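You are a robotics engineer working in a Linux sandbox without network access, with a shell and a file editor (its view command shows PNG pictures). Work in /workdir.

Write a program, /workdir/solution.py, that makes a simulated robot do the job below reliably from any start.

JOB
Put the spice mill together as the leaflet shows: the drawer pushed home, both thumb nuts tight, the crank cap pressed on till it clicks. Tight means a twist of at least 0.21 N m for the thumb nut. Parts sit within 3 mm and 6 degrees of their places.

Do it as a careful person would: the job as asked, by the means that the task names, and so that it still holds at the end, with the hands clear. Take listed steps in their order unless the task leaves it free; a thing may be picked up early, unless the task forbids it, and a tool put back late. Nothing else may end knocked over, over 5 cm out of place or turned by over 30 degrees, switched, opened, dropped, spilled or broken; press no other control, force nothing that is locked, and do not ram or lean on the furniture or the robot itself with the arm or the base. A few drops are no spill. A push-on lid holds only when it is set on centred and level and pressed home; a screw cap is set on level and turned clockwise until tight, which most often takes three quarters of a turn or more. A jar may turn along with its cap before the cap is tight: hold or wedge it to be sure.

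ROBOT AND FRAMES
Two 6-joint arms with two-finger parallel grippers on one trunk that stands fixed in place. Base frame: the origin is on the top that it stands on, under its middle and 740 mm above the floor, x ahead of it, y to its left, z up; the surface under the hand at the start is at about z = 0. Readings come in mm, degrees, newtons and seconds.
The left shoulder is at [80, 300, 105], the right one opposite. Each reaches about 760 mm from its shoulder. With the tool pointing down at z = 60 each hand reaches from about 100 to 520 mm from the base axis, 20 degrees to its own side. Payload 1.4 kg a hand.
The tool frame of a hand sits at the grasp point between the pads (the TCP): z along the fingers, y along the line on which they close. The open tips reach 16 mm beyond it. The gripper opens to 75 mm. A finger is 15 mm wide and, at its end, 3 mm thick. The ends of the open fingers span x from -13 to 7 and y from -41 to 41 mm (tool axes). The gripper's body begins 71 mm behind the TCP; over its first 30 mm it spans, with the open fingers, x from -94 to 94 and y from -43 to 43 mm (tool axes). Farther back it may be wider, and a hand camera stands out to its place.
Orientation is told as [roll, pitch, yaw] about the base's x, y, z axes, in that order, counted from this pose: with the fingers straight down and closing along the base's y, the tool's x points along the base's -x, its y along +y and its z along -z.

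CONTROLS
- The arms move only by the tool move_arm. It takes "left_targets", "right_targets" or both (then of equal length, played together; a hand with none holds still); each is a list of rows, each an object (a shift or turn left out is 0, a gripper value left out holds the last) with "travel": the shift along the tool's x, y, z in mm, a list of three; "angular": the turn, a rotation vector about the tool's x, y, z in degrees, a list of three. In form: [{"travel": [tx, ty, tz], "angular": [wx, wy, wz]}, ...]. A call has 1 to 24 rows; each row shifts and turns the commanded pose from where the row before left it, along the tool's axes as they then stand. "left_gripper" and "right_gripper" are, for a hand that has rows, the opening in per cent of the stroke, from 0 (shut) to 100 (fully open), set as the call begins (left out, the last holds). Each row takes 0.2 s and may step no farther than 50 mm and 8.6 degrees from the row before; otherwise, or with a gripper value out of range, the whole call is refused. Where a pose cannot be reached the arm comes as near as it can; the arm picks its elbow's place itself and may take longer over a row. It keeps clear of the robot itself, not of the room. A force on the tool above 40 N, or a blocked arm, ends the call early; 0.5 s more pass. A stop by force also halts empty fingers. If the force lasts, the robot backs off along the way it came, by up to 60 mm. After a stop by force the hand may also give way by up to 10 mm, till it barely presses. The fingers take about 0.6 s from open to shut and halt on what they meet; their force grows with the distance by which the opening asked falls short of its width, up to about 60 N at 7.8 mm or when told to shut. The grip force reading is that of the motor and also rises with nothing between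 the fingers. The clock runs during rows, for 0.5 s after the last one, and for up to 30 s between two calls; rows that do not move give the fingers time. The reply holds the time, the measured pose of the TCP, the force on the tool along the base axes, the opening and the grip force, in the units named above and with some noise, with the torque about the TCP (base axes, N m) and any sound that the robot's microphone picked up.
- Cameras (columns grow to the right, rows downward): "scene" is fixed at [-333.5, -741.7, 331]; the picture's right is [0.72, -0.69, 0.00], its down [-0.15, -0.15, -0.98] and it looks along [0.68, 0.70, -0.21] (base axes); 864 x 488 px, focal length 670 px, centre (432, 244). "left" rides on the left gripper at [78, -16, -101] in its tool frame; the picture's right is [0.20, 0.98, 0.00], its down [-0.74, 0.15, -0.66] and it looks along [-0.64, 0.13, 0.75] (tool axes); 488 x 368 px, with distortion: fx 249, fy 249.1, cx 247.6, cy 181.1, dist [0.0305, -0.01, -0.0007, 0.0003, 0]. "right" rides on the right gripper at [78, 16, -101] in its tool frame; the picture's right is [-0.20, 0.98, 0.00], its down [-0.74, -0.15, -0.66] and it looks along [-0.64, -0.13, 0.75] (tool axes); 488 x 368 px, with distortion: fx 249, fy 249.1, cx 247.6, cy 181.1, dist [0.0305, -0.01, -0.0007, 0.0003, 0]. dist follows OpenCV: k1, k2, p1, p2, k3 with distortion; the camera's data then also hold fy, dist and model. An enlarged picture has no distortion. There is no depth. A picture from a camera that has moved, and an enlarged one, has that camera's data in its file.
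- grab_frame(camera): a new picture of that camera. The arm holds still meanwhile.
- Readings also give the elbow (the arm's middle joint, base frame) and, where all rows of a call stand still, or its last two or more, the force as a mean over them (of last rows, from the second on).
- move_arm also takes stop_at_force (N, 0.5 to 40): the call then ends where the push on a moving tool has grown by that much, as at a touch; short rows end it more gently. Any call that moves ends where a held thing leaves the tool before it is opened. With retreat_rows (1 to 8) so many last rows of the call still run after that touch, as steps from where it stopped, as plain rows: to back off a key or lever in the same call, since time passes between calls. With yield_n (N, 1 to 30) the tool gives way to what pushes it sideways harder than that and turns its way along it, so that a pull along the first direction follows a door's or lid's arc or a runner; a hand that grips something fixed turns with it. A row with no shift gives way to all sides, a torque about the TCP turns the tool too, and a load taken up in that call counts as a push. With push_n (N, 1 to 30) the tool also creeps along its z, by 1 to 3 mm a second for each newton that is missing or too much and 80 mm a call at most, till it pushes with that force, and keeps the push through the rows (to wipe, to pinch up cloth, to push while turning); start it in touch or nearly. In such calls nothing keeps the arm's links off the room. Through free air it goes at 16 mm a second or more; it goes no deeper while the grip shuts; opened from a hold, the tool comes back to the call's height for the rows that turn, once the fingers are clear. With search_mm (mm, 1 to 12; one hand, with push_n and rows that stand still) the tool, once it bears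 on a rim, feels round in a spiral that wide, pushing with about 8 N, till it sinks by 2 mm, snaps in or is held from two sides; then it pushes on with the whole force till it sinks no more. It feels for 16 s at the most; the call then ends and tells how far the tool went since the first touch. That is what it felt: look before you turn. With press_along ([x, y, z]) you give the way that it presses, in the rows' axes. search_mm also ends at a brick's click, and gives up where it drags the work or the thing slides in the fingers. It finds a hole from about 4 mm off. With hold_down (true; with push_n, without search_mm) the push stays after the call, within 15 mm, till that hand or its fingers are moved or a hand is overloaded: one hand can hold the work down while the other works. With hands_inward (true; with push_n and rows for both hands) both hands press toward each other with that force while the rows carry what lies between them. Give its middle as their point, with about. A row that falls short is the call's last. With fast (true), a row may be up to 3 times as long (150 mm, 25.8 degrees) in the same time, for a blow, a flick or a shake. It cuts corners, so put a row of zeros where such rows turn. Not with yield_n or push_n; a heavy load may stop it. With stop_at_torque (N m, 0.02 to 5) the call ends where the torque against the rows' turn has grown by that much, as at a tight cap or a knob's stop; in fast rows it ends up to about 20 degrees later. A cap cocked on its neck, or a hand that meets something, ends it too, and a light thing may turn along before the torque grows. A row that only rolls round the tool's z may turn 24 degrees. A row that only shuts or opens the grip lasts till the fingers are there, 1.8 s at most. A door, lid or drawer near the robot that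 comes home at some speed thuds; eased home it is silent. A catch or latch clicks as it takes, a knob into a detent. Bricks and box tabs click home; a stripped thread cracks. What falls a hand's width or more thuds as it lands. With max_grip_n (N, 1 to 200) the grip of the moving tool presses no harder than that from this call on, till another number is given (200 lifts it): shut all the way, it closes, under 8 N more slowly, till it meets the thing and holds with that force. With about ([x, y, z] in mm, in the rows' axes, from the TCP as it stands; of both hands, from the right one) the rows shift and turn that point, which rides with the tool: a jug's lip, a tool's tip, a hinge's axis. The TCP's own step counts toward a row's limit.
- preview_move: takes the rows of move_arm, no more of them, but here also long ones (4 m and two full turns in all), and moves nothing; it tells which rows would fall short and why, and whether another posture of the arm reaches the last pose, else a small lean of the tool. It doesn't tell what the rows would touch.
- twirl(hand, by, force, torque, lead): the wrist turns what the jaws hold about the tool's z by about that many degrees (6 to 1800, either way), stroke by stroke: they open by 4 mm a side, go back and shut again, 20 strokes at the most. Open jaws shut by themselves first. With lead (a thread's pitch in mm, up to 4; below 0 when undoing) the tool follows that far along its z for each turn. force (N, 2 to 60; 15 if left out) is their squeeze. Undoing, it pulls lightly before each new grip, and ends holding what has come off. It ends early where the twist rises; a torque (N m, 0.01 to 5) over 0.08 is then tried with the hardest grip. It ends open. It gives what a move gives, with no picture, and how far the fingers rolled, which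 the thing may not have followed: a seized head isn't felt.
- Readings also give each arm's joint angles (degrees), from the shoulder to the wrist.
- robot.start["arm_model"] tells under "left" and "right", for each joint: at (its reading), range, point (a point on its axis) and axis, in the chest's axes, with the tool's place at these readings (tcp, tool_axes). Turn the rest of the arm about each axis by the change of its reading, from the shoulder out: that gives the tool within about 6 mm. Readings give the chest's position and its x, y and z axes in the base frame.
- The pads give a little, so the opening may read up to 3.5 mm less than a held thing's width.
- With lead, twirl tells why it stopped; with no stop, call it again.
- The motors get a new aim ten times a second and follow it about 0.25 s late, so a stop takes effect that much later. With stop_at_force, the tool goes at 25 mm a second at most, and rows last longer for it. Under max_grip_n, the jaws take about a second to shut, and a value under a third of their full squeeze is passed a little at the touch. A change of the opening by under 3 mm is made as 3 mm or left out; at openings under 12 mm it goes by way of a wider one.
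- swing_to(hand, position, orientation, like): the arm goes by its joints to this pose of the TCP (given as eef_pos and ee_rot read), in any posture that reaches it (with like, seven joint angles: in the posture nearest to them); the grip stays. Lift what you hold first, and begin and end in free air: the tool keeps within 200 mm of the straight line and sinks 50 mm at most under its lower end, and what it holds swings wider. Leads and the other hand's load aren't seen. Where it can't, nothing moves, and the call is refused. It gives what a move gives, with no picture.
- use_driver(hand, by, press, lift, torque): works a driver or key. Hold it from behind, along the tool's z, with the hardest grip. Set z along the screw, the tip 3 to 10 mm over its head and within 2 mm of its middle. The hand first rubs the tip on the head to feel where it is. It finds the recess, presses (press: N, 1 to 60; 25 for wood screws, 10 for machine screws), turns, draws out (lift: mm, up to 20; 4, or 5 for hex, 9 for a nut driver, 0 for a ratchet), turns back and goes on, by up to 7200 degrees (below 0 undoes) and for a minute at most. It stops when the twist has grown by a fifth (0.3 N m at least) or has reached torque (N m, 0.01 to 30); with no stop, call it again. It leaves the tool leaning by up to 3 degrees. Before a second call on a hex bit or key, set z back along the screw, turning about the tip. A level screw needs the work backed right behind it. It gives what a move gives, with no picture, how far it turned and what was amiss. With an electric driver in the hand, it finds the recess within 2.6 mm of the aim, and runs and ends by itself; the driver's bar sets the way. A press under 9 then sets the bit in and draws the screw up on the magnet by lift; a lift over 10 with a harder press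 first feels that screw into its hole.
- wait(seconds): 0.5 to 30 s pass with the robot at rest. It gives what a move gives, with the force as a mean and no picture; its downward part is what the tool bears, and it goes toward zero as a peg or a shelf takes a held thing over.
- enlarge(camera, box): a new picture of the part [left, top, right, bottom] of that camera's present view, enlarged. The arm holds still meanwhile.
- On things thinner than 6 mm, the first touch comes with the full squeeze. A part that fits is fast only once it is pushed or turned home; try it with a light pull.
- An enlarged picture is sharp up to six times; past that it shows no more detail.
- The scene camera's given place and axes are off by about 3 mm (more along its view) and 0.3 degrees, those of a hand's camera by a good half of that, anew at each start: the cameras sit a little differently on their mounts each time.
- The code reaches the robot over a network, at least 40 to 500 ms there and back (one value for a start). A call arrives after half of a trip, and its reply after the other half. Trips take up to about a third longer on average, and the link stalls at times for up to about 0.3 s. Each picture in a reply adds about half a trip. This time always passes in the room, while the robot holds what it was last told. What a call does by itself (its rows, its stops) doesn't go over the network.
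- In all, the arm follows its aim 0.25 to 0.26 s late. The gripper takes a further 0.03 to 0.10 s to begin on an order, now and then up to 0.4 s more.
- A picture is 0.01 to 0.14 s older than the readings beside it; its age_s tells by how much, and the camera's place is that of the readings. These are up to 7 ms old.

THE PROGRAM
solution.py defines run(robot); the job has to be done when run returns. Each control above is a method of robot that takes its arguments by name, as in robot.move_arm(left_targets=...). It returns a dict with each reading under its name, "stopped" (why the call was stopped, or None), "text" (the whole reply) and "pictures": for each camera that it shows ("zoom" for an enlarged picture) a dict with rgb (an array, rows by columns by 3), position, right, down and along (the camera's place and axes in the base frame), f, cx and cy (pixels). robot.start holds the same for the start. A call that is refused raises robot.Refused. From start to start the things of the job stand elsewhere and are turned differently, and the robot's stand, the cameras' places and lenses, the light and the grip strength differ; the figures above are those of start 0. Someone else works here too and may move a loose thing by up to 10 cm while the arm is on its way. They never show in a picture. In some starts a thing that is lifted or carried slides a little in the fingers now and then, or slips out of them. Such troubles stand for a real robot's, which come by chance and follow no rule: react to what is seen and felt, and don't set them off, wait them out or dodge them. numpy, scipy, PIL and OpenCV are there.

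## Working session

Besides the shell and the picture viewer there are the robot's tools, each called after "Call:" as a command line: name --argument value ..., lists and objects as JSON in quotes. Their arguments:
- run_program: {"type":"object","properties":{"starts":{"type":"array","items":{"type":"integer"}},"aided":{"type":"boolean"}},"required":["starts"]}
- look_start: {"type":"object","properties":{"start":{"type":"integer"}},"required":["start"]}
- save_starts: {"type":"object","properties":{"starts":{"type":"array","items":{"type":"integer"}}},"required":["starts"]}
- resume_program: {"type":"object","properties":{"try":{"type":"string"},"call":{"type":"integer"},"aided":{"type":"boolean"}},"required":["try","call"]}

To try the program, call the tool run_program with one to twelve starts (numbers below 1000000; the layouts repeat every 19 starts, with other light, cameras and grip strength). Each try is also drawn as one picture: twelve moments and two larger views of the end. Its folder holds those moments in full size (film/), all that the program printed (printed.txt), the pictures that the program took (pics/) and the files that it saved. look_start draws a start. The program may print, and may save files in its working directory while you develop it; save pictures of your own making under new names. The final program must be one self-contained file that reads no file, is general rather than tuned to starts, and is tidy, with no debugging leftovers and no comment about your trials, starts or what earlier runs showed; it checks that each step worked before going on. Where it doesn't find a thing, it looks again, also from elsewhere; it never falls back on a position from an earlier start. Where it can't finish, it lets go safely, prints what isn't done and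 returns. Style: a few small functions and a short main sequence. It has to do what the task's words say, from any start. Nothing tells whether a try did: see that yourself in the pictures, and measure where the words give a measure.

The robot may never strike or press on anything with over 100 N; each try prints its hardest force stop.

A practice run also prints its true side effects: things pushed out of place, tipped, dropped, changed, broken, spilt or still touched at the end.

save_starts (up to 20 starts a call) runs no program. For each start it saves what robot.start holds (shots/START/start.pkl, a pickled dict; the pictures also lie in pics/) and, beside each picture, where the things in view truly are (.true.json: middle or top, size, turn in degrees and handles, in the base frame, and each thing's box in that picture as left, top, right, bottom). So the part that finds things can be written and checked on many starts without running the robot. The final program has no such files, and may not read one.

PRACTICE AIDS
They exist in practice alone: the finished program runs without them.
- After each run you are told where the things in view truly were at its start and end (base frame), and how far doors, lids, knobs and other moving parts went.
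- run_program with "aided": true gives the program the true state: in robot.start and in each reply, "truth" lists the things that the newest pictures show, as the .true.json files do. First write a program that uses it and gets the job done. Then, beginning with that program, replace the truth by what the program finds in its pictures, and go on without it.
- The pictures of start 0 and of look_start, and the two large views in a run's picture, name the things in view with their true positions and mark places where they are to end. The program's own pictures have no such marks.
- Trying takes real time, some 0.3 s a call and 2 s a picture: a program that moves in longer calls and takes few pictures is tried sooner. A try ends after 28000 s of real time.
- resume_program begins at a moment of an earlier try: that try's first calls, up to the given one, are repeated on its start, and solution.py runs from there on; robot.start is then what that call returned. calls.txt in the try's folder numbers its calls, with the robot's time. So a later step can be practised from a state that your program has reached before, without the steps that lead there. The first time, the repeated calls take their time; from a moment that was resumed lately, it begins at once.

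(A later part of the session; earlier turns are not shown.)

```bash
cd /workdir; sed -n 45,75p src/45_parts.py; cat src/65_survey.py
```

```text
        self.gates, self.stops, self.slump, self.rests = gates, np.array(stops), slump, rests
        self.spins, self.placed, self.mishaps = turn(Z, np.arange(folds) * 360 / folds), False, 0
        self.attitudes = attitudes(shape, folds, name in REVERSIBLE)
        self.grasps, self.widths, self.merits = (np.concatenate(column) for column in zip(*strips))


def parts_list():
    """The parts in the leaflet's order."""
    knob, across = shift(z=25.8) @ turn(Y, -90), turn(Z, 90)
    return [
        Part("drawer", DRAWER, 0.7, 1, [*(pinches(56.4, 8, 35.5, shift(16) @ turn(Z, yaw)) for yaw in (0, 180)),
                                   *(pinches(9.8, 20, 35.5, shift(-0.7, y) @ turn(Z, yaw), -2)
                                     for y, yaw in ((-17, 90), (17, 270))),
                                   *(pinches(17.4, 22, 35, knob @ turn(Z, yaw)) for yaw in (150, 180, 210))],
             (-52, 0, 13), [(87, "mill")], stops=(0, 12, 24, 36, 48), way=(-1, 0, 0)),
        Part("bush", BUSH, 0.35, 24, [pinches(24, 8, 17)], (0, 0, 64), [(8, "mill")], rests=(0, 90)),
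        Part("shaft", SHAFT, 1.1, 24, [pinches(8, 40, 90), pinches(6.5, 117, 131, merit=-9)], (0, 0, 67), [(14, "bush")], rests=(96.6,)),
        Part("burr", BURR, 3.5, 2, [pinches(58, 8, 38, turn(Z, yaw)) for yaw in range(0, 180, 15)],
             (0, 0, 72), [(127, None), (103, "mill")], stops=(0, 12, 24)),
        Part("hopper", HOPPER, 1.3, 24, [pinches(50.6, 8, 48)], (0, 0, 104), [(95, None), (6, "burr")]),
        *(Part("pillar", PILLAR, 0.15, 24, [pinches(16, 10, 66)], (0, y, 80.3), [(95, "mill")], (0, 12)) for y in RODS),
        Part("bridge", BRIDGE, 1.4, 2, [pinches(22, 0, 8, shift(y=y) @ across, -abs(y) / 20) for y in (-26, -13, 0, 13)],
             (0, 0, 152.4), [(47, "shaft"), (37, None), (30, None), (23, "mill")]),
        *(Part("nut", NUT, 0.4, 24, [pinches(28, 4, 14)], (0, y, 160.4), [(15, "mill")], (6,), rests=(0, 90)) for y in RODS),
        Part("spacer", SPACER, 0.05, 24, [pinches(18, 0, 14)], (0, 0, 160.4), [(39, "shaft"), (29, None), (22, None)]),
        Part("ring", RING, 0.1, 24, [pinches(34, 0, 9)], (0, 0, 174.4), [(25, "shaft"), (15, None), (8, None)]),
        Part("crank", CRANK, 0.8, 1, [pinches(width, 0, 8, shift(y=y) @ turn(Z, yaw), y / 20)
                                      for width, y in ((22, 0), (14, -32)) for yaw in (90, 270)], (0, 0, 183.4), [(16, "shaft"), (6, None)],
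             slump=twist((0, 0, 0, 11, 0, 0), (0, -13, 0))),
        Part("cap", CAP, 0.05, 24, [pinches(20, 0, 13)], (0, 0, 191.4), [(8, "crank")], (4,), rests=(0, 90))]


# ---------------------------------------------------------------- finding the parts

# Ranges of log(red / green), log(blue / green) and log(green / that of the bright surroundings).
PAINTS = {"hopper": ((0.3, 1.1), (-1.8, -0.25), (-3, 1)), "drawer": ((0.1, 0.55), (-0.8, -0.1), (-3, -0.35)),
          "ring": ((0.5, 2), (-0.4, 0.3), (-3, 1)), "cap": ((0.5, 2), (-0.4, 0.3), (-3, 1)),
          "nut": ((-0.05, 0.45), (-3, -0.55), (-3, 2)), "bush": ((-0.05, 0.45), (-3, -0.55), (-3, 2)),
          "crank": ((-0.3, 0.6), (-0.8, 0.3), (-4, -0.55)), "pillar": ((-0.3, 0.15), (-0.25, 0.3), (-4, -0.7)),
          "burr": ((-0.3, 0.06), (-0.12, 0.3), (-2, 0)), "shaft": ((-0.25, 0.2), (-0.3, 0.3), (-1.4, 2)),
          "bridge": ((-0.25, 0.08), (-0.13, 0.3), (-0.7, 2)), "spacer": ((-0.2, 0.1), (-0.2, 0.2), (-0.75, 2))}
CREAM, OAK = ((-0.12, 0.08), (-0.21, 0.03), (-0.6, 0.5)), ((0.08, 0.3), (-0.5, -0.18), (-1, 0.5))
WORK_LOW, WORK_HIGH = np.array([115.0, -720.0]), np.array([545.0, 720.0])


class Survey:
    """A whole picture of the table, in which the boards and the parts are sought within reach of a spot."""

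    def __init__(self, cell, arm, spot, reach):
        self.cell, self.arm, self.view = cell, arm, arm.picture()
        view = self.view
        rays = view.rays(np.dstack(np.meshgrid(*map(np.arange, view.size))))
        self.points = view.eye + rays * ((BOARD_TOP - view.eye[Z]) / rays[..., Z:].clip(None, -0.01))
        self.near = ((self.points[..., :2] > WORK_LOW) & (self.points[..., :2] < WORK_HIGH)).all(-1) & (length(self.points - spot) < reach)
        self.free = np.uint8(view.rgb.any(-1))
        for body in [*view.blockers, *cell.occluders(*cell.boards)]:
            self.cover(body.pose, body.shape.pieces)
        red, green, blue = np.moveaxis(np.log(cv2.GaussianBlur(view.rgb, (0, 0), 0.8) + 3.0), -1, 0)
        self.tones = np.dstack([red - green, blue - green, green - np.percentile(np.r_[green[self.near * self.free > 0], 0], 80)])

    def cover(self, pose, pieces):
        """Leaves the pixels of these pieces out of the search."""
        for corners in pieces:
            outline = cv2.convexHull(np.int32(self.view.project(apply(pose, corners)).clip(-9999, 9999)))
            cv2.fillConvexPoly(self.free, outline, 0)
            cv2.polylines(self.free, [outline], True, 0, 4)

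    def painted(self, paint):
        low, high = np.transpose(paint)
        return np.float32(((self.tones > low) & (self.tones < high)).all(-1) * self.free)

    def find_board(self, board, spot):
        view, points = self.view, level_grid(BOARD_TOP, spot[:2] - 240, spot[:2] + 240, 4)
        evidence = cv2.remap(self.painted(CREAM) - self.painted(OAK), np.float32(view.project(points)), None, cv2.INTER_LINEAR)
        share = cv2.blur(evidence, (60, 72), borderType=cv2.BORDER_CONSTANT)
        poses = shift(*points[share >= share.max() - 0.003].mean(0)[:2]) @ turn(Z, np.arange(-12, 13, 2))
        slides = [slide(view, [Body(board.shape, pose)], 16) for pose in poses]
        best = np.argmax([score for score, _ in slides])
        body = Body(board.shape, slides[best][1] @ poses[best])
        fit = Fit([view], [body], body.middle, (6, 1), 5)
        note("board", share.max(), fit.score, views=[view], part=body, fit=fit)
        if share.max() > 0.5 and fit.score > 0.3:
            board.pose = set_level(view, fit.motion @ body.pose, BOARD_TOP)

    def candidates(self, part):
        """Points where there are corners or curves amid the part's colour."""
        busy = np.array([cv2.blur(edges * self.free, (19, 19)) for edges in self.view.edge_maps[:, MARGIN:-MARGIN, MARGIN:-MARGIN]])
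        promise = np.minimum(busy[:4], busy[4:]).max(0) * cv2.blur(self.painted(PAINTS[part.name]), (13, 13)) * self.near
        for _ in range(5):
            point = self.points.reshape(-1, 3)[promise.argmax()]
            if promise.max() > 0.008:
                yield point
            promise[length(self.points - point) < part.shape.size / 2 + 5] = 0

    def guesses(self, part, point):
        """A score and a pose near the point for each way that the part may lie."""
        view, shape, paint = self.view, part.shape, with_margin([self.painted(PAINTS[part.name])])
        reach, ray = min(view.pixels(0.4 * shape.size + 8, point), MARGIN), point - view.eye
        for attitude in part.attitudes:
            middle = apply(attitude, shape.core).mean(0)
            pose = shift(*point + ray / ray[Z] * (middle[Z] - apply(attitude, shape.points)[:, Z].min() - 2) - middle) @ attitude
            pixels, across = view.lines(shape, pose, shape.outline(apply(inverse(pose), view.eye), 170))
            apart = np.unique((pixels / 2.5).round() @ (1, 9999), return_index=True)[1]
            scores = view.match(pixels[apart], across[apart], reach) * (0.4 + 0.6 * sweep(paint, 0, view.project(apply(pose, shape.core)), reach))
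            yield (scores.max() - 0.15) * len(apart) ** 0.5, view.best_turn(scores, pixels.mean(0)) @ pose

    def matches(self, part):
        """For the likeliest places, the score of the part's best fit, the close-up and the poses that fit it."""
        cell, shape = self.cell, part.shape
        options = [sorted(self.guesses(part, point), key=lambda guess: -guess[0])[:10] for point in self.candidates(part)]
        options, tried = sorted(options, key=lambda guesses: -guesses[0][0]), []
        for guesses in options:
            poses = [grounded(cell, shape, pose, self.view.eye) for _, pose in guesses]
            middle = apply(poses[0], shape.middle)
            if guesses[0][0] < max(2.2, 0.8 * options[0][0][0]) or any(length(middle - old) < 12 for old in tried):
                continue
            tried.append(middle)
            close = self.arm.picture(middle, 0.5 * shape.size + 8)
            poses = [grounded(cell, shape, plumb(shape, poses[0]), close.eye), *poses]
            poses = [fitted(cell, [close], part, pose, (4, 12), 3) for pose in poses if length(apply(pose, shape.middle) - middle) < 0.4 * shape.size]
            scores = np.array([support(cell, close, part, pose) for pose in poses])
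            pose = poses[scores.argmax()]
            note("match", part.name, guesses[0][0], scores.max(), scores.argmax(), close.sees(apply(pose, shape.core)).mean(), sunk(self.cell, shape, pose), apply(pose, shape.middle), angle_between(pose[:3, Z], UP), views=[close], part=part, pose=pose)
            if scores.max() > 0.3 and close.sees(apply(pose, shape.core)).mean() > 0.7:
                yield scores.max(), close, [poses[k] for k in np.argsort(-scores)[:6]]

    def find_parts(self, parts):
        """Gives each part that has a match its pose, and lists the parts with their close-ups and poses."""
        for part in sorted(parts, key=lambda part: list(PAINTS).index(part.name)):
            for board in self.cell.boards:
                if part.shape is SPACER and board.pose is not None:  # sockets and rests look much like the spacer
                    self.cover(board.pose, board.shape.pieces[1:])
            _, close, poses = max(self.matches(part), key=lambda match: match[0], default=[None] * 3)
            if close:
                part.pose = poses[0]
                self.cover(part.pose, part.shape.pieces)
                yield part, close, poses


def fitted(cell, views, part, pose, spread, doubt):
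    """The pose at which a fit of the part ends that begins at this pose."""
    return Fit(views, [Body(part.shape, pose)], apply(pose, part.shape.middle), spread, doubt, cell.occluders(part)).motion @ pose


def support(cell, view, part, pose):
    """How well the picture bears out the part, and the quarter of it that matches least."""
    shape = part.shape
    index = view.edges(shape, pose, cell.occluders(part))
    if len(index) < 20:
        return 0.0
    pixels, across = view.lines(shape, pose, index)
    targets, strength = view.snap(pixels, across, 2)
    scores = strength * np.exp(-0.5 * (length(targets - pixels) / 1.5) ** 2)
    return np.sqrt(scores.mean() * min(chunk.mean() for axis in pixels.T for chunk in np.array_split(scores[axis.argsort()], 4)))


def sunk(cell, shape, pose):
    """How deep the shape lies in the table, a board or the rests on it."""
    points = apply(pose, shape.points)
    return (cell.ground(points) - points[:, Z]).max()


def grounded(cell, shape, pose, eye):
    """The pose, moved along the line of sight till the shape rests on the ground."""
    ray = apply(pose, shape.middle) - eye
    return shift(*ray / ray[Z] * sunk(cell, shape, pose)) @ pose


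def crossing(cell, part, pose, views, lean):
    """Fits the part where the lines of sight of two views cross. Gives the score, the pose and the lines' gap."""
    views, gap, eyes = [copy(view) for view in views], np.zeros(3), np.array([view.eye for view in views])
    for reach in (14, 2):
        middle, spots = apply(pose, part.shape.middle), []
        for view in views:
            slid = slide(view, [Body(part.shape, pose)], view.pixels(reach, middle), cell.occluders(part))[1] @ pose
            spots.append(apply(fitted(cell, [view], part, slid, (1, 0.01), 0.7), part.shape.middle))
        rays = spots - np.array([view.eye for view in views])
        spots += rays * np.linalg.lstsq(rays.T * (1, -1), spots[1] - spots[0], rcond=None)[0][:, None]
        for view, spot in zip(views, spots):
            view.pose = shift(*spots.mean(0) - spot) @ view.pose
        pose = fitted(cell, views, part, shift(*spots.mean(0) - middle) @ pose, (3, 3, 3, lean, lean, 10), 2)
    return min(support(cell, view, part, pose) for view in views), pose, 2 * length(views[0].eye - eyes[0]), views


def plumb(shape, pose):
    """The pose, turned about the shape's middle till its axis is upright or upside down."""
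    return swing(pose[:3, Z], UP * np.sign(pose[Z, Z]), apply(pose, shape.middle)) @ pose


def confirm(cell, arm, part, first, poses):
    """Looks at a match from another side. Gives the part's pose, resting on the ground, if it is there."""
    shape, way = part.shape, unit(first.eye - part.middle)
    try:
        cell.look_from(arm, part.middle, (200, 420), lambda ways: np.minimum(angle_between(ways, way) / 50, 1) + ways[:, Z], subject=part)
    except Trouble:
        return None
    return weigh(cell, part, [first, arm.picture(part.middle, 0.5 * shape.size + 16)], poses)


def weigh(cell, part, views, poses):
    shape, way = part.shape, unit(views[0].eye - part.middle)
    poses = [pose for k, pose in enumerate(poses) if all(
        length(untwist(inverse(old) @ pose)[3:5 + (len(part.spins) < 3)]) > 6 for old in poses[:k])]
    fits = [crossing(cell, part, plumb(shape, poses[0]), views, 0.01), *(crossing(cell, part, pose, views, 10) for pose in poses)]
    score, pose, gap, views = max(fits, key=lambda fit: fit[0] + 0.04 * (fit is fits[0]) - abs(sunk(cell, shape, fit[1])) / 100)
    note("confirm", part.name, len(poses), score, [support(cell, v, part, pose) * 100 for v in views], gap, sunk(cell, shape, pose), angle_between(way, views[1].eye - part.middle), apply(pose, shape.middle), angle_between(pose[:3, Z], UP), views=views, part=part, pose=pose)
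    if abs(pose[Z, Z]) > np.cos(np.radians(4)):
        pose = plumb(shape, pose)
    depth = sunk(cell, shape, pose)
    if score > 0.3 and gap < 7 and -12 < depth < 7:
        return shift(z=depth * (depth > -5)) @ pose


def search(cell, parts, spot, board=None):
    """Looks round a spot, from one place after another, till it has found the parts and the board."""
    points = level_grid(BOARD_TOP, WORK_LOW + 60, WORK_HIGH - 60, 20).reshape(-1, 3)
    interest, ways = np.exp(-length(points - spot) / 150), [-UP]
    for look in range(12):
        target = points[interest.argmax()]
        interest[length(points - target) < 30] *= 0.5
        target = target.clip((260, -600, 0), (480, 600, 99))
        try:
            arm = cell.overlook(target, lambda way: way[:, Z] + np.min([angle_between(way, old) for old in ways], 0).clip(0, 25) / 80)
        except Trouble:
            continue
        survey = Survey(cell, arm, spot, 290 + 20 * look)
        pixels = survey.view.project(points)
        interest[survey.view.sees(points, cell.occluders(*cell.boards)) & survey.view.holds(pixels, 40)] *= 0.3
        ways.append(unit(survey.view.eye - target))
        note("look", look, target, ways[-1] * 10)
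        if board and board.pose is None:
            survey.find_board(board, spot)
            if board.pose is None:
                continue
        for part, close, poses in list(survey.find_parts(part for part in parts if part.pose is None)):
            part.pose = confirm(cell, arm, part, close, poses)
        if all(part.pose is not None for part in parts):
            return
    raise Trouble("not to be found: " + ", ".join(part.name for part in parts if part.pose is None))


def survey_table(cell):
    """Finds the boards on either side of the mill and the parts that go with them."""
    for board, parts, side in zip(cell.boards, (cell.parts[:5], cell.parts[5:]), (1, -1)):
        search(cell, parts, apply(cell.mill.pose, (-30, 300 * side, BOARD_TOP)), board)
    cell.unseen.pose = None
```

```bash
cd /workdir; cat src/70_plan.py src/80_handle.py
```

```text
# ---------------------------------------------------------------- planning

BACK, LIFT, SLACK, HOVER = shift(z=-45), shift(z=[22, 45]), 14.0, 18.0
Grips = namedtuple("Grips", "arm grasps widths ratings")
Pick = namedtuple("Pick", "rating arm tool grasp width")


def rate(arm, stations, bodies, spare=0.0):
    """How comfortably the arm takes each candidate through the stations (tool poses, gaps); -inf if not."""
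    room, margin = np.full((2, len(stations[0][0])), 99.0)
    for tools, _ in stations:
        margin = np.minimum(margin, leeway(arm.solve(tools)) - 2)
    for tools, gaps in stations:
        alive = np.minimum(room, margin) > spare
        room[alive] = np.minimum(room[alive], clearance(arm, arm.solve(tools[alive]), gaps[alive], bodies, enough=4))
    stretch = length(stations[0][0][:, :3, 3] - arm.foot[:3, 3]) / 150
    ratings = 3 * np.sqrt(abs(room - spare)) + margin.clip(0, 15) / 5 - stretch
    return np.where(np.minimum(room, margin) > spare, ratings, -np.inf)


def opened(widths):
    return np.minimum(widths + SLACK, STROKE)


def all_grips(cell, part):
    """Every grasp of the part for each arm; after a mishap, other ones are favoured."""
    ratings = part.merits + RANDOM.normal(0, min(part.mishaps, 2), len(part.merits))
    return [Grips(arm, part.grasps, part.widths, ratings) for arm in cell.arms]


def rerated(grips, ratings):
    """Those of the grips that are any good with these ratings added."""
    good = np.isfinite(grips.ratings + ratings)
    return Grips(grips.arm, grips.grasps[good], grips.widths[good], (grips.ratings + ratings)[good])


def rate_picks(cell, part, grips, carry=LIFT):
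    """The rating and the best tool pose of each grasp, for taking the part through the motions of carry."""
    arm, turns = grips.arm, part.spins
    if part.name in REVERSIBLE and abs(part.pose[Z, Z]) < 0.5:
        turns = combine([np.eye(4), twist((0, 0, 0, 180, 0, 0), part.shape.middle)], turns)
    tools, widths = combine(part.pose, turns, grips.grasps), np.tile(grips.widths, len(turns))
    stations = [(tools, opened(widths) + 2), (tools, widths + 4), (tools @ shift(z=-20), opened(widths) + 4),
                (tools @ BACK, opened(widths) + 10)]
    ratings = rate(arm, stations, cell.when_alone(arm))
    good = np.isfinite(ratings)
    carried = rate(arm, [(motion @ tools[good], widths[good] + 6) for motion in carry], cell.when_alone(arm, part))
    ratings[good] = np.minimum(ratings[good], carried)
    ratings, tools = ratings.reshape(len(turns), len(grips.grasps)), tools.reshape(len(turns), len(grips.grasps), 4, 4)
    return ratings.max(0), tools[ratings.argmax(0), np.arange(len(grips.grasps))]


def best_pick(cell, part, choices, carry=LIFT):
    """The best way to take the part with one of these sets of grips; None if there is none."""
    picks = [Pick(rating + merit, grips.arm, tool, grasp, width) for grips in choices
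             for rating, tool, grasp, width, merit in zip(*rate_picks(cell, part, grips, carry), *grips[1:])]
    return max((pick for pick in picks if np.isfinite(pick.rating)), key=lambda pick: pick.rating, default=None)


def on_way(cell, part, distance):
    """The pose of the part so far before its seat."""
    return cell.mill.pose @ part.seat @ shift(*np.multiply.outer(part.way, distance))


def way_in(cell, part, drop):
    """Poses of the part from where its approach begins to where it is let go."""
    first = part.gates[0][0] + HOVER
    return on_way(cell, part, np.linspace(first, drop, int((first - drop) / 30) + 2))


def rate_placings(cell, part, grips, spare=0.0):
    """The rating of each grasp for putting the part on, with the best spin of the part and the best drop."""
    widths, ratings = np.tile(grips.widths, len(part.spins)), []
    for drop in part.stops:
        way = [combine(pose, part.spins, grips.grasps) for pose in way_in(cell, part, drop)]
        stations = [(way[-1], opened(widths) - 4), *((tools, widths) for tools in way), (way[-1] @ BACK, opened(widths) - 4)]
        ratings.append(rate(grips.arm, stations, cell.when_alone(grips.arm, part), spare) - drop / 8)
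    ratings = np.reshape(ratings, (len(part.stops) * len(part.spins), len(grips.grasps)))
    drop, spin = np.divmod(ratings.argmax(0), len(part.spins))
    return ratings.max(0), part.spins[spin], part.stops[drop]


def placeable(cell, part, choices):
    return [rerated(grips, rate_placings(cell, part, grips)[0]) for grips in choices]


def resting_poses(cell, part):
    """Poses in which the part would lie still on a free and level spot."""
    draws = np.random.default_rng(part.mishaps).uniform((190, -480, 0), (450, 480, 360), (500, 3))
    cloud, things = part.shape.cloud(6), cell.things(part)
    for k, (x, y, yaw) in enumerate(draws):
        pose = shift(x, y) @ turn(Z, yaw) @ turn(Y, part.rests[k % len(part.rests)]) @ shift(*-part.shape.middle)
        points = apply(pose, cloud)
        heights = cell.ground(points + 12 * unit((points - (x, y, 0)) * (1, 1, 0)))
        rise = heights[0] - points[:, Z].min()
        if np.ptp(heights) == 0 and all(body.distance(points + (rise + 7) * UP).min() > (6 if body in cell.boards else 20) for body in things):
            yield shift(z=rise) @ pose


def best_stopover(cell, part, holds, wishes):
    """The best way to set the part down with one of the holds, so that it can be taken with one of the wishes."""
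    start, options = part.pose, []
    for part.pose in resting_poses(cell, part):
        down = best_pick(cell, part, holds)
        up = down and best_pick(cell, part, wishes)
        if up:
            options.append(down._replace(rating=down.rating + up.rating))
        if len(options) == 8:
            break
    part.pose = start
    if not options:
        raise Trouble(f"there is no way to get the {part.name} into a grasp that puts it on")
    return max(options, key=lambda option: option.rating)


def plan_pick(cell, part):
    """A pick that lets the part be put on, or else one that lets it be set down in a better place."""
    holds = [rerated(grips, rate_picks(cell, part, grips)[0]) for grips in all_grips(cell, part)]
    pick = best_pick(cell, part, placeable(cell, part, holds))
    if pick:
        return pick
    down = best_stopover(cell, part, holds, placeable(cell, part, all_grips(cell, part)))
    return best_pick(cell, part, [Grips(down.arm, down.grasp[None], np.array([down.width]), [0.0])])


# ---------------------------------------------------------------- handling

def refit(cell, views, part, spread, doubt, centre=None):
    """Fits a part in the views and gives the score."""
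    others = cell.occluders(part)
    fit = Fit(views, [part], part.middle if centre is None else centre, spread, doubt, others)
    note("fit", part.name, fit.score, [100 * support(cell, v, part, fit.motion @ part.pose) for v in views], untwist(shift(*-part.middle) @ fit.motion @ shift(*part.middle)), views=views, part=part, fit=fit, others=others)
    part.pose = fit.motion @ part.pose
    return fit.score


def track(cell, view, part, spread, doubt):
    """Finds the part in a view, within doubt mm of where it should be. Gives the score."""
    slid = slide(view, [part], view.pixels(doubt, part.middle), cell.occluders(part))[1]
    note("slid", apply(slid, part.middle) - part.middle)
    part.pose = shift(*apply(slid, part.middle) - part.middle) @ part.pose
    return refit(cell, [view], part, spread, 1.5)


def sight(cell, arm, part, spread, doubt):
    return track(cell, arm.picture(part.middle, 0.5 * part.shape.size + doubt + 6), part, spread, doubt)


def check_hold(cell, arm):
    """Measures how the part lies in the hand, also if it has slid or swung between the pads."""
    part, view = arm.load, arm.picture(arm.load.middle, 0.5 * arm.load.shape.size + 12)
    held, fits = part.pose, []
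    for pitch, doubt in ((0, 4), (0, 12), (-12, 8), (12, 8), (-24, 8), (24, 8), (-36, 8), (36, 8)):
        part.pose = arm.tool @ twist((0, 0, 0, 0, pitch, 0), (0, 0, 8)) @ inverse(arm.tool) @ held
        fits.append((track(cell, view, part, (1.5, 3), doubt) + 0.05 * (not fits), part.pose))
        if fits[-1][0] > 0.45:
            break
    score, pose = max(fits, key=lambda fit: fit[0])
    part.pose = pose if score > 0.3 else held
    arm.in_hand = inverse(arm.tool) @ part.pose


def close_in(cell, arm, part, tool, opening):
    """Brings the open fingers round the part, looking at it from just behind the grasp and from there."""
    grasp = inverse(part.pose) @ tool
    cell.park(cell.other(arm))
    cell.travel(arm, arm.solve(tool @ BACK))
    arm.line(tool @ shift(z=-35), opening=opening, free=True)
    for spread, doubt, gaps in (((2.5, 1.5), 8, (-25, 0)), ((1.5, 1), 2, ())):
        known = part.pose
        if sight(cell, arm, part, spread, doubt) < 0.28 - 0.04 * part.mishaps:
            part.pose = known
            raise Trouble(f"the {part.name} is not where it was")
        if gaps:
            arm.line(*part.pose @ grasp @ shift(z=gaps), free=True)
    arm.reach(part.pose @ grasp, tries=4)
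    note("at grasp", untwist(inverse(part.pose @ grasp) @ arm.tool), inverse(grasp)[:3, 3])


def take(cell, part, pick):
    """Shuts the fingers on the part as planned, and gives the arm."""
    note("pick", part.name, pick.arm.name, pick.rating, pick.tool[:3, 2], pick.tool[2, 0])
    arm, part.pose = pick.arm, pick.tool @ inverse(pick.grasp)
    close_in(cell, arm, part, pick.tool, opened(pick.width))
    arm.grip(pick.width - 10)
    note("gripped", arm.gap, pick.width, arm.reply[arm.name + "_finger_force"], untwist(inverse(part.pose @ pick.grasp) @ arm.tool))
    if abs(arm.gap + 1.5 - pick.width) > 4:
        raise Trouble(f"the {part.name} is not between the fingers")
    arm.load, arm.in_hand, arm.holding_gap = part, inverse(arm.tool) @ part.pose, arm.gap
    arm.in_hand[1, 3] = inverse(pick.grasp)[1, 3]
    return arm


def pick_up(cell, part):
    arm = take(cell, part, plan_pick(cell, part))
    arm.line(LIFT[-1] @ arm.tool)
    check_hold(cell, arm)
    return arm


def present_grip(arm):
    return Grips(arm, inverse(arm.in_hand)[None], np.array([arm.gap + 1.5]), np.zeros(1))


def let_go(arm, room=11.0):
    arm.load = None
    arm.play([arm.joints] * 2, min(arm.gap + room, STROKE))
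    arm.line(arm.tool @ BACK, step=15)


def put_down(cell, arm, wishes):
    """Sets the held part down where it can be taken with one of the wished grips."""
    part = arm.load
    tool = best_stopover(cell, part, [present_grip(arm)], wishes).tool
    note("put down", part.name, (tool @ arm.in_hand)[:3, 3], (tool @ arm.in_hand)[:3, 2])
    cell.park(cell.other(arm))
    cell.travel(arm, arm.solve(LIFT[-1] @ tool))
    arm.line(shift(z=8) @ tool, free=True)
    arm.line(shift(z=-1.5) @ tool, step=3)
    part.pose = tool @ arm.in_hand
    arm.load = None
    let_go(arm, 15)
```

```bash
cd /workdir; cat src/82_place.py src/85_finish.py src/90_main.py
```

```text
# ---------------------------------------------------------------- putting parts on

def anchor(cell, views, target):
    """Sets each view right by the mill as it stands round the target, and brings the mill's pose up to date."""
    fixed = [cell.mill, *(part for part in cell.parts if part.placed and part.name not in ("bush", "shaft", "crank"))]
    others = cell.occluders(*fixed)
    slides = [slide(view, fixed, view.pixels(6, target), others) for view in views]
    note("slides", [s for s, _ in slides], *[apply(m, target) - target for _, m in slides])
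    if max(score for score, _ in slides) < 0.25:
        raise Trouble("the mill is not where it was")
    slides = [slid if score > 0.2 else np.eye(4) for score, slid in slides]
    drift = shift(*np.mean([apply(slid, target) - target for slid in slides], 0)[:2])
    for view, slid in zip(views, slides):
        view.pose = drift @ inverse(slid) @ view.pose
    cell.move_mill(drift)
    fit = Fit(views, fixed, target, (1, 1, 0.01, 0.01, 0.01, 0.7), 1.5, others)
    note("mill", fit.score, untwist(shift(*-target) @ fit.motion @ shift(*target)))
    cell.move_mill(fit.motion)
    for view in views:
        fit = Fit([view], fixed, target, (1.0, 0.2), 1.5, others)
        note("anchor", fit.score, untwist(shift(*-target) @ fit.motion @ shift(*target)))
        view.pose = inverse(fit.motion) @ view.pose
    return views


class Placing:
    """Takes the part that an arm holds over its guides to its seat, while the other arm watches."""

    def __init__(self, cell, arm):
        self.cell, self.arm, self.part, self.offset = cell, arm, arm.load, np.eye(4)
        self.lead = self.part.shape.high * (self.part.way < 0)
        rating, self.spin, self.stop = (column[0] for column in rate_placings(cell, self.part, present_grip(arm), -1.5))
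        self.possible = np.isfinite(rating)
        note("place", rating, self.stop)

    def tool(self, distance, aside=(0, 0), yaw=0.0):
        pose = self.offset @ on_way(self.cell, self.part, distance) @ shift(*swing(UP, self.part.way)[:3, :2] @ aside)
        return pose @ turn(Z, yaw) @ self.spin @ inverse(self.arm.in_hand)

    def nose(self, distance):
        """Where the leading end of the part belongs, so far before its seat."""
        return apply(on_way(self.cell, self.part, distance), self.lead)

    def miss(self, distance):
        there = self.offset @ on_way(self.cell, self.part, distance)
        return apply(inverse(there) @ self.part.pose, self.lead) - self.lead

    def watch(self, target, eye):
        """Brings the other hand's camera to where it sees the target from the side, across the view from the eye."""
        arm, across = self.arm, unit(eye - target)
        tools = way_in(self.cell, self.part, self.stop) @ self.spin @ inverse(arm.in_hand)
        keep_off = [body for tool in [*tools, tools[-1] @ BACK] for body in arm.bodies(arm.solve(tool))[2:]]
        self.cell.look_from(self.cell.other(arm), target, (150, 240),
                            lambda way: -abs(way @ across) - abs(way[:, Z] - 0.3), keep_off=keep_off)

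    def line_up(self, distance, guide, thorough):
        """Measures the held part and its guide, and brings the one just before the other."""
        cell, arm, part, target = self.cell, self.arm, self.part, self.nose(distance)
        arm.line(self.tool(distance + 6))
        views = [hand.picture(target, 62) for hand in (arm, cell.other(arm))]
        if thorough or not views[0].sees(target + 3 * (np.eye(3) - 0.3), [*cell.occluders(guide, cell.mill)]).any():
            self.watch(target, views[1].eye)
            views.append(cell.other(arm).picture(target, 62))
        anchor(cell, views, target)
        refit(cell, views, part, (2, 2), 4)
        arm.in_hand, self.offset = inverse(arm.tool) @ part.pose, np.eye(4)
        if guide is not cell.mill:
            seated = guide.pose = on_way(cell, guide, 0) @ guide.slump
            refit(cell, views, guide, (0.7, 1.5), 3, seated[:3, 3])
            self.offset = shift(*(apply(guide.pose @ inverse(seated), target) - target)[:2])
        note("miss", self.miss(distance), self.offset[:2, 3], untwist(inverse(on_way(cell, part, 0) @ self.spin) @ part.pose)[3:])
        for _ in range(4):
            arm.line(self.tool(distance + 2.5), free=True)
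            if length(np.cross(self.miss(distance), part.way)) < 0.8:
                break
        note("lined", self.miss(distance))

    def thread(self, distance, guide):
        """Passes the part over a guide: it lines up, if the guide is named, and hops about till it sinks."""
        deep = max(distance - 5.5, -2)
        for hop in range(15):
            if self.miss(distance) @ self.part.way < -2.5:
                return
            if guide and hop % 5 == 0:
                self.line_up(distance, guide, hop > 0)
            aside = 0.9 * np.sqrt(hop % 5 + hop // 5 * (hop % 5 > 0)) * np.array([np.cos(2.4 * hop), np.sin(2.4 * hop)])
            aside -= (hop % 5 > 0) * 1.3 * self.arm.tool[:2, Z] * self.part.way[Z]
            wiggle = [self.tool(deep, 2.2 * np.sin((2 * t + hop, 3 * t)), 4 * np.sin(t))
                      for t in np.arange(0, 6.3, 0.35) if hop > 1 and not guide]
            self.arm.line(self.tool(distance + 2.5, aside), self.tool(deep, aside), *wiggle, step=2.5 if guide else 6)
            note("hop", hop, distance, self.miss(distance), self.arm.reply[self.arm.name + "_force"])
        raise Trouble(f"the {self.part.name} does not go on")

    def hover(self):
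        """Carries the part to where its approach begins."""
        self.cell.park(self.cell.other(self.arm))
        self.cell.travel(self.arm, self.arm.solve(self.tool(self.part.gates[0][0] + HOVER)))
        check_hold(self.cell, self.arm)

    def insert(self):
        """Passes the part over its guides and lets it go; after a mishap it draws the part off again."""
        cell, arm, part = self.cell, self.arm, self.part
        self.watch(self.nose(max(distance for distance, name in part.gates if name)), (arm.tool @ arm.mount)[:3, 3])
        try:
            for distance, name in part.gates:
                self.thread(distance, name and (cell.mill if name == "mill" else cell.part(name)))
            arm.line(self.tool(self.stop), step=6, push=-0.8 * part.way)
        except Trouble:
            if not arm.has_lost_load:
                arm.line(self.tool(part.gates[0][0] + HOVER), step=6)
            raise
        note("seated", self.miss(0), arm.reply[arm.name + "_force"])
        let_go(arm)


def resting_place(cell, part, distance=0.0):
    """Where the part comes to rest when it has been put on, or so far before that."""
    return on_way(cell, part, part.stops[0] + distance) @ part.slump


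def distance_to_go(cell, part):
    return (inverse(on_way(cell, part, 0) @ part.slump) @ part.pose)[:3, 3] @ part.way


def find_on_mill(cell, part, views, distances):
    """Looks in the views for the part at these distances before its resting place, and notes what it finds."""
    part.placed = False
    views = anchor(cell, views, apply(resting_place(cell, part, distances[0]), part.shape.middle))
    poses = [fitted(cell, views, part, pose, (1.5, 1.5), 3) for pose in resting_place(cell, part, np.array(distances))]
    scores = [max(support(cell, view, part, pose) for view in views) for pose in poses]
    part.placed, part.pose = max(scores) > 0.28, poses[np.argmax(scores)]
    note("result", part.name, max(scores), [100 * support(cell, view, part, part.pose) for view in views], untwist(inverse(resting_place(cell, part)) @ part.pose), views=views, part=part, pose=part.pose)
    return part.placed


def check_seat(cell, part, distance):
    """Checks, from where the hands are, that the part is about so far before its resting place."""
    middle = apply(resting_place(cell, part, distance), part.shape.middle)
    if not find_on_mill(cell, part, [arm.picture(middle, 66) for arm in cell.arms], [distance, distance + 5]):
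        raise Trouble(f"the {part.name} is not seen in its place")


def put_on(cell, part):
    """Picks the part up, changes the grasp by way of the table if need be, and puts it on the mill."""
    for _ in range(3):
        if part.placed:
            return
        arm = cell.holder(part) or pick_up(cell, part)
        if (placing := Placing(cell, arm)).possible:
            placing.hover()
        if (placing := Placing(cell, arm)).possible:
            placing.insert()
            return check_seat(cell, part, placing.stop * (not part.way[Z]))
        put_down(cell, arm, placeable(cell, part, all_grips(cell, part)))
    raise Trouble(f"no grasp puts the {part.name} on")


# ---------------------------------------------------------------- pushing, turning and pressing

TIGHT, NUT_GAP = 0.21, 44.0


def get_hold(cell, part, carry, merits=0.0):
    """Pinches a part that is on the mill, so that it can be taken through the motions of carry."""
    pick = best_pick(cell, part, [rerated(grips, merits) for grips in all_grips(cell, part)], carry)
    if not pick:
        raise Trouble(f"no hand can get at the {part.name}")
    return take(cell, part, pick)


def push_home(cell, part):
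    """Takes hold of a part that has stopped short of its resting place, and brings it there."""
    for _ in range(4):
        rest = resting_place(cell, part)
        if distance_to_go(cell, part) - part.stops[0] < (2.5 if part.way[Z] else 1.5):
            part.pose = on_way(cell, part, distance_to_go(cell, part)) if part.stops[0] else rest
            return
        carry = shift(*np.outer(apply(rest, part.shape.middle - 2.5 * part.way) - part.middle, (0.5, 1)))
        arm = get_hold(cell, part, carry)
        arm.line(*carry @ arm.tool, step=8)
        let_go(arm, 15)
        check_seat(cell, part, 0)
    raise Trouble(f"the {part.name} does not go home")


def widest_stroke(cell, arm, part):
    """The rating, the angle and the first grasp of the longest clockwise stroke that the arm can give a nut."""
    grasps = combine(part.spins, part.grasps)
    high, low = (on_way(cell, part, height) @ grasps for height in (part.stops[0], 0.5))
    gaps = np.full(len(grasps), NUT_GAP)
    clear = rate(arm, [(high, gaps), (low, gaps), (high @ BACK, gaps)], cell.when_alone(arm, part), 1.5) > -np.inf
    steps = np.cumprod([np.roll(clear.reshape(len(part.spins), -1), k, 0) for k in range(9)], 0).sum(0) - 1
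    ratings = np.where(steps > 1, steps + part.merits, -np.inf).ravel()
    return ratings.max(), 15 * steps.flat[ratings.argmax()], grasps[ratings.argmax()], arm


def tighten(cell, part):
    """Turns a nut clockwise, stroke by stroke, till it resists with the twist wanted."""
    rating, stroke, grasp, arm = max((widest_stroke(cell, arm, part) for arm in cell.arms), key=lambda option: option[0])
    note("stroke", arm.name, rating, stroke, grasp[:3, 2])
    if not np.isfinite(rating):
        raise Trouble("no hand can turn the nut")
    height = distance_to_go(cell, part)
    close_in(cell, arm, part, shift(z=max(2 - height, 0)) @ part.pose @ grasp, NUT_GAP)
    axis, twists = shift(*(part.pose - on_way(cell, part, 0))[:2, 3]) @ on_way(cell, part, 0), []
    for left in np.arange(height, -2.5, -stroke / 360):
        arc = arm.solve(axis @ shift(z=max(left, 2)) @ turn(Z, -np.arange(0, stroke + 1, 7.5)) @ grasp)
        for k, piece in enumerate(np.split(arc, range(3, len(arc), 2) if left < 0.5 else 1)):
            arm.play(piece if k else [arc[0], *piece], None if k else 18)
            twists.append(arm.reply[arm.name + "_ft_torque"][Z])
            note("twist", left, k, 100 * twists[-1], arm.gap, arm.reply[arm.name + "_force"], untwist(inverse(arm.links(piece[-1])[-1]) @ arm.tool))
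            rise = np.array(twists) - min(np.median(twists[:12]), 0.15)
            if left < 1.5 and (rise[-1] > TIGHT + 0.12 or (rise[-15:] > TIGHT + 0.04).sum() > 3):
                part.pose = on_way(cell, part, 0)
                return let_go(arm)
        part.pose = on_way(cell, part, max(left - stroke / 360, 0))
        arm.play([arc[-1], *arc[::-1]], NUT_GAP)
    raise Trouble("the nut does not get tight")


def look_round(cell, target, distances, radius):
    """A view of the target from each hand, obliquely from above and across each other."""
    views = []
    for arm in cell.arms:
        cell.look_from(arm, target, distances, lambda way: -2 * abs(way[:, Z] - 0.55) - sum(
            abs(way @ unit(view.eye - target)) for view in views))
        views.append(arm.picture(target, radius))
    return views


def square_yaw(cell, shaft):
    """Measures how far the shaft's square is turned against the mill, from -45 to 45 degrees."""
    shaft.pose, others = on_way(cell, shaft, 0), cell.occluders(shaft)
    target, yaws, scores = apply(shaft.pose, SQUARE.middle), np.arange(-45, 45, 2.0), 0
    for view in look_round(cell, target, (130, 180), 20):
        pose = slide(view, [shaft], view.pixels(4, target), others)[1] @ shaft.pose
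        pose = Fit([view], [Body(SHAFT, pose)], target, (2, 0.3), 1, others).motion @ pose
        scores += np.array([slide(view, [Body(SQUARE, pose @ turn(Z, yaw))], 2, others)[0] for yaw in yaws])
        note("square", yaws[scores.argmax()], 100 * scores.max(), 100 * np.median(scores))
    return yaws[scores.argmax()]


def crank_yaw(cell, crank):
    """Measures how far the crank is turned against the mill."""
    seated = on_way(cell, crank, 0)
    views = anchor(cell, look_round(cell, apply(seated, CRANK.middle), (170, 240), 70), seated[:3, 3])
    poses = combine(on_way(cell, crank, 0), turn(Z, np.arange(-24, 25, 4)), twist((0, 0, 0, 4, 0, 0), (0, -13, 0)))
    fits = [Fit(views, [Body(CRANK, pose)], pose[:3, 3], (1, 3), 3, cell.occluders(crank)) for pose in poses]
    crank.pose = max(((fit.score, fit.motion @ pose) for fit, pose in zip(fits, poses)), key=lambda option: option[0])[1]
    note("crank", max(fit.score for fit in fits), untwist(inverse(on_way(cell, crank, 0)) @ crank.pose), views=views, part=crank, pose=crank.pose)
    return untwist(inverse(on_way(cell, crank, 0)) @ crank.pose)[-1]


def turn_square(cell, part, measure, tolerance):
    """Turns a part about the mill's axis till it measures square with the mill."""
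    for _ in range(6):
        yaw = measure(cell, part)
        if abs(yaw) < tolerance:
            return
        carry = cell.mill.pose @ turn(Z, np.linspace(0, -yaw, 5)[1:]) @ inverse(cell.mill.pose)
        arm = get_hold(cell, part, carry)
        arm.line(*carry @ arm.tool)
        let_go(arm, 15)
    raise Trouble(f"the {part.name} does not stay square with the mill")


def press_on(cell, part):
    """Presses the cap down, ever harder, till it clicks."""
    arm = get_hold(cell, part, shift(z=[-2]), -30 * part.grasps[:, Z, Z])
    joints, clicked = arm.solve(shift(z=-2) @ arm.tool), False
    for force in range(6, 37, 3):
        arm.play([joints] * 3, push=-force * UP)
        note("press", force, distance_to_go(cell, part), arm.reply[arm.name + "_force"], untwist(inverse(arm.links(joints)[-1]) @ arm.tool), arm.reply["text"].split("chest axes")[-1][60:])
        clicked = any(sound in arm.reply["text"] for sound in ("snap", "click"))
        if clicked:
            break
    arm.play([joints] * 3)
    let_go(arm, 15)
    if not clicked:
        raise Trouble("the cap did not click")
    part.pose = on_way(cell, part, 1)


# ---------------------------------------------------------------- the job

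def withdraw(cell, arm):
    """Brings a hand out into free air. It keeps a loose part that it still holds, and lets go of all else."""
    if arm.has_lost_load or arm.load and arm.load.placed:
        arm.load = None
    if not arm.load and clearance(arm, arm.joints[None].clip(*LIMITS.T), arm.gap, cell.things())[0] < 11:
        with suppress(Trouble):
            let_go(arm, 14)


def recover(cell, part):
    """After a mishap, parks the arms and looks where the mill and the part are now."""
    part.mishaps += 1
    spot = np.r_[part.middle[:2], BOARD_TOP] if part.pose is not None else part.last_spot
    for arm in cell.arms:
        withdraw(cell, arm)
    for arm in sorted(cell.arms, key=lambda arm: bool(arm.load)):
        cell.park(arm)
    middle = apply(resting_place(cell, part), part.shape.middle)
    try:
        views = anchor(cell, look_round(cell, middle, (200, 280), 90), middle)
    except Trouble:
        cell.move_mill(find_mill(cell) @ inverse(cell.mill.pose))
        middle = apply(resting_place(cell, part), part.shape.middle)
        views = anchor(cell, look_round(cell, middle, (200, 280), 90), middle)
    if cell.holder(part):
        return check_hold(cell, cell.holder(part))
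    if not find_on_mill(cell, part, views, np.arange(-part.stops[0], part.gates[0][0], 4)):
        part.pose, part.last_spot = None, spot
        search(cell, [part], spot)


def persist(cell, step, part):
    """Does one step of the job, and after a mishap takes stock and tries again."""
    for attempt in range(6):
        try:
            if attempt:
                recover(cell, part)
            return step(cell, part)
        except Trouble as trouble:
            print(f"{part.name}: {trouble}")
            note("TROUBLE", part.name, str(trouble))
    raise Trouble(f"{step.__name__} failed for the {part.name}")


def fit_part(cell, part):
    put_on(cell, part)
    push_home(cell, part)


def square_shaft(cell, shaft):
    turn_square(cell, shaft, square_yaw, 4)


def square_crank(cell, crank):
    turn_square(cell, crank, crank_yaw, 2.5)


def job_steps(cell):
    drawer, bush, shaft, *frame, nut, other_nut, spacer, ring, crank, cap = cell.parts
    return [*((fit_part, part) for part in (drawer, bush, shaft, *frame, nut, other_nut)),
            (tighten, nut), (tighten, other_nut), (tighten, nut), (fit_part, spacer), (fit_part, ring),
            (square_shaft, shaft), (fit_part, crank), (fit_part, cap), (press_on, cap), (square_crank, crank)]


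def stand_down(cell):
    """Sets down what a hand still holds, and takes both hands clear."""
    for arm in cell.arms:
        with suppress(Trouble):
            withdraw(cell, arm)
            if arm.load:
                put_down(cell, arm, [present_grip(arm)])
    for arm in cell.arms:
        with suppress(Trouble):
            cell.park(arm)
```

```bash
cd /workdir; cat dev/h.py dev/t15.py dev/feas.py dev/why.py dev/build.py
```

```text
"practice harness"
import sys,time,types,pickle,os,glob,json
import numpy as np, cv2
import dbg, truth
class H:
    def __init__(s,G,robot):
        s.G=G; s.L=types.SimpleNamespace(**G); s.robot=dbg.Spy(robot); s.n=0; s.S=dbg.startno(); s.t0=time.time(); s.log=open('notes.txt','w'); s.base=0; s.quiet=()
        G['note']=s.note; A=G['Arm']; play=A.play; jl=open('joints.txt','w')
        def logged(a,path,*x,**k):
            d=np.sign(np.diff([a.joints,*path],axis=0)[-1].round(1)); play(a,path,*x,**k)
            print(s.base+s.robot.calls,a.name[0],a.load and a.load.name,''.join('-0+'[int(v)+1] for v in d),(a.goal-a.joints).round(2),a.reply[a.name+'_force'],a.reply[a.name+'_ft_torque'],file=jl,flush=True)
        A.play=logged
    def note(s,*a,views=None,part=None,fit=None,others=(),pose=None):
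        f=lambda x:(f'{x:.2f}' if isinstance(x,(float,np.floating)) else np.array2string(np.asarray(x,float),precision=1,suppress_small=True,separator=' ').replace('  ',' ') if isinstance(x,(np.ndarray,list,tuple)) else str(x))
        t=f'{s.base+s.robot.calls} '+' '.join(map(f,a))
        if views is not None:
            L=s.L; b=L.Body(part.shape,fit.motion@part.pose if pose is None else pose)
            dbg.sheet([dbg.up(v,dbg.overlay(L,v,[b],others=others,col=(0,255,255))) for v in views],len(views),f'fit{s.base+s.robot.calls:04d}_{getattr(part,"name","board")}_{a[0]}.jpg')
        print(t,file=s.log,flush=True)
    def save(s,cell,tag):
        st=dict(calls=s.base+s.robot.calls,mill=cell.mill.pose,boards=[b.pose for b in cell.boards],unseen=cell.unseen.pose,
          parts=[{k:v for k,v in vars(p).items() if k in('pose','placed','seat')} for p in cell.parts],
          arms=[{**{k:v for k,v in vars(a).items() if k not in('robot','load','reply')},'load':cell.parts.index(a.load) if a.load else None} for a in cell.arms])
        pickle.dump(st,open(f'state_{tag}.pkl','wb')); s.note('== saved',tag,f'cpu {time.process_time():.0f} real {time.time()-s.t0:.0f} clock',cell.arms[0].reply.get('clock'))
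    def load(s,path):
        st=pickle.load(open(path,'rb')); L=s.L; s.base=st['calls']
        s.robot.start=dict(s.robot.start,pictures={n:a['lens'] for n,a in zip(('left','right'),st['arms'])})
        cell=L.Cell(s.robot); cell.mill.pose=cell.backdrop.pose=st['mill']; cell.unseen.pose=st['unseen']
        for b,p in zip(cell.boards,st['boards']): b.pose=p
        for p,d in zip(cell.parts,st['parts']): p.pose,p.placed=d['pose'],d['placed']
        for a,d in zip(cell.arms,st['arms']):
            vars(a).update(d); a.load=None if d['load'] is None else cell.parts[d['load']]
        return cell
    def true(s,name):
        return [(np.round(t['centre'],1).tolist(),t['yaw'],t['tilt']) for t in s.robot.truth if name in t['name']]
    def truth_survey(s,cell):
        L=s.L; W=dbg.to_mine(L,cell)
        for arm,sg in zip(cell.arms,(1,-1)):
            for x in (220,450):
                try: cell.look_from(arm,np.array([x,cell.mill.pose[1,3]+sg*300,10.]),(200,380),lambda w:w[:,2]); arm.picture()
                except L.Trouble: pass
            cell.park(arm)
        pickle.dump(s.robot.truth,open(f'/workdir/dev/truth_{s.S%19}.pkl','wb'))
        truth.seed(L,cell,s.robot.truth,W); cell.unseen.pose=None
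        s.note('missing',*[p.name for p in cell.parts if p.pose is None],'tilted',*[p.name for p in cell.parts if p.pose is not None and 5<p.t['tilt']<170])
    def compare(s,cell):
        L=s.L; T=s.robot.truth; Wi=L.inverse(dbg.to_mine(L,cell)); out=[]
        pickle.dump(T,open('truth.pkl','wb'))
        for b,n in zip(cell.boards,('burr board','parts board')):
            t=[t for t in T if n in t['name']]
            out.append('board -' if b.pose is None or not t else f"board {np.round((Wi@b.pose)[:2,3]-t[0]['centre'][:2]).astype(int)}")
        for p in cell.parts:
            ts=[t for t in T if truth.NAMES.get(t['name'])==p.name]
            if p.pose is None or not ts: out.append(f'{p.name} MISSING'); continue
            m=L.apply(Wi,p.middle); t=min(ts,key=lambda t:L.length(m-t['centre'])); e=m-t['centre']; tilt=L.angle_between(p.pose[:3,2],L.UP)
            dt=min(abs(tilt-t['tilt']),abs(180-tilt-t['tilt']) if p.name in L.REVERSIBLE else 999)
            out.append(f"{p.name} {np.round(e).astype(int)}"+(f" tilt {tilt:.0f}/{t['tilt']}" if dt>2 else ''))
        print(f'calls {s.robot.calls} cpu {time.process_time():.0f} real {time.time()-s.t0:.0f}',' | '.join(out),flush=True)
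def run(robot):
    import sys,traceback,pickle; sys.path.insert(0,'/workdir/dev')
    import h
    H=h.H(globals(),robot)
    cell=Cell(H.robot)
    G=globals(); conf=G['confirm']; recs=[]
    def spy(cell,arm,part,first,poses):
        pic=arm.picture; got=[]
        arm.picture=lambda *a:(got.append(pic(*a)),got[-1])[1]
        try: r=conf(cell,arm,part,first,poses)
        finally: del arm.picture
        slim=lambda v:dict(rgb=v.rgb,pose=v.pose,focal=v.focal,centre=v.centre,blockers=[b.pose for b in v.blockers])
        if got: recs.append(dict(name=part.name,first=slim(first),second=slim(got[0]),poses=poses,result=r,others=[q.pose for q in cell.parts],boards=[b.pose for b in cell.boards],k=cell.parts.index(part))); pickle.dump(recs,open('confirms.pkl','wb'))
        return r
    G['confirm']=spy
    try:
        prepare(cell); H.save(cell,'prep')
        survey_table(cell)
    except Exception: traceback.print_exc(file=sys.stdout)
    H.save(cell,'0'); H.compare(cell)
"offline: is there a plan for each part?"
from why import *
import glob,os
L.note=lambda *a,**k:0
def state(S):
    f=sorted(glob.glob(f'/workdir/runs/0[3-9]*_start{S}/survey.pkl'))
    cell=offline(S)
    if f:
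        for p in cell.parts: p.pose=None
        truth.seed(L,cell,pickle.load(open(f[0],'rb'))['truth'])
    return cell
if __name__=='__main__':
  for S in sys.argv[1:]:
    cell=state(int(S)); out=[]
    for p in cell.parts:
        if p.pose is not None and not 5<p.t['tilt']<170:
            t0=time.process_time()
            try:
                holds=[rerated(g,rate_picks(cell,p,g)[0]) for g in all_grips(cell,p)]
                k=best_pick(cell,p,placeable(cell,p,holds))
                if not k:
                    w=placeable(cell,p,all_grips(cell,p)); n=[len(g.grasps) for g in holds+w]
                    d=best_stopover(cell,p,holds,w); q=d.tool@inverse(d.grasp); out.append(f'{p.name} via {q[:3,3].round()} z{q[2,2]:.0f} {d.arm.name} {d.rating:.0f} {time.process_time()-t0:.0f}s')
                elif k.rating<14: out.append(f'{p.name} low {k.rating:.0f}')
            except Trouble: out.append(f'{p.name} NONE {n} {time.process_time()-t0:.0f}s')
        p.pose=on_way(cell,p,0); p.placed=True
    print(S,' | '.join(out),flush=True)
import sys,time,pickle; sys.path.insert(0,'/workdir/dev')
from lib import *; import lib as L, truth, dbg
np.set_printoptions(linewidth=200)
def offline(S,state=None):
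    class R: start=pickle.load(open(f'/workdir/shots/{S%19}/start.pkl','rb'))
    cell=Cell(R); cell.unseen.pose=None
    if state is None:
        cell.mill.pose=cell.backdrop.pose=shift(*dbg.MILLXY[S%19]); truth.seed(L,cell,truth.shots(S%19))
        for a in cell.arms: a.aim=a.goal=a.motors=a.rest; a.gap=0
    else:
        st=pickle.load(open(state,'rb')); cell.mill.pose=cell.backdrop.pose=st['mill']
        for b,p in zip(cell.boards,st['boards']): b.pose=p
        for p,d in zip(cell.parts,st['parts']): p.pose,p.placed=d['pose'],d['placed']
        for a,d in zip(cell.arms,st['arms']): vars(a).update(d); a.load=None if d['load'] is None else cell.parts[d['load']]
    return cell
def nm(b):
    if b is None: return 'self'
    return getattr(b,'name',None) or ([k for k,v in vars(L).items() if v is b.shape]+['otherarm'])[0]
def explain(arm,st,bodies):
    alive=np.all([leeway(arm.solve(t))>2 for t,_ in st],0); print(' ',arm.name,'ik',[int((leeway(arm.solve(t))>2).sum()) for t,_ in st],alive.sum(),'of',len(alive))
    for k,(t,g) in enumerate(st):
        bad={}
        for b in [None]+bodies:
            r=clearance(arm,arm.solve(t[alive]),g[alive],[b] if b else [])
            if (r<=0).sum()>bad.get('self',0): bad[nm(b)]=int((r<=0).sum())
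        alive[alive]=clearance(arm,arm.solve(t[alive]),g[alive],bodies)>0
        print('    ',k,bad,alive.sum())
    return alive
def why_place(cell,arm,p,sel=slice(None),drop=0):
    way=[combine(pose,p.spins,p.grasps[sel]) for pose in way_in(cell,p,drop)]; w=np.tile(p.widths[sel],len(p.spins))
    return explain(arm,[(way[-1],opened(w)-4),*((t,w) for t in way),(way[-1]@BACK,opened(w)-4)],cell.when_alone(arm,p))
def why_pick(cell,arm,p,sel=slice(None)):
    t=combine(p.pose,p.spins,p.grasps[sel]); w=np.tile(p.widths[sel],len(p.spins))
    return explain(arm,[(t,opened(w)+2),(t,w+4),(t@shift(z=-20),opened(w)+4),(t@BACK,opened(w)+10)],cell.when_alone(arm))
import glob,sys
src=''.join(open(f).read() for f in sorted(glob.glob('/workdir/src/*.py')))
open('/workdir/dev/lib.py','w').write(src)
if len(sys.argv)>1:
    extra='' if sys.argv[1]=='final' else '\n\n'+open(sys.argv[1]).read()
    open('/workdir/solution.py','w').write(src+extra)
print(src.count('\n'),'lines')
```

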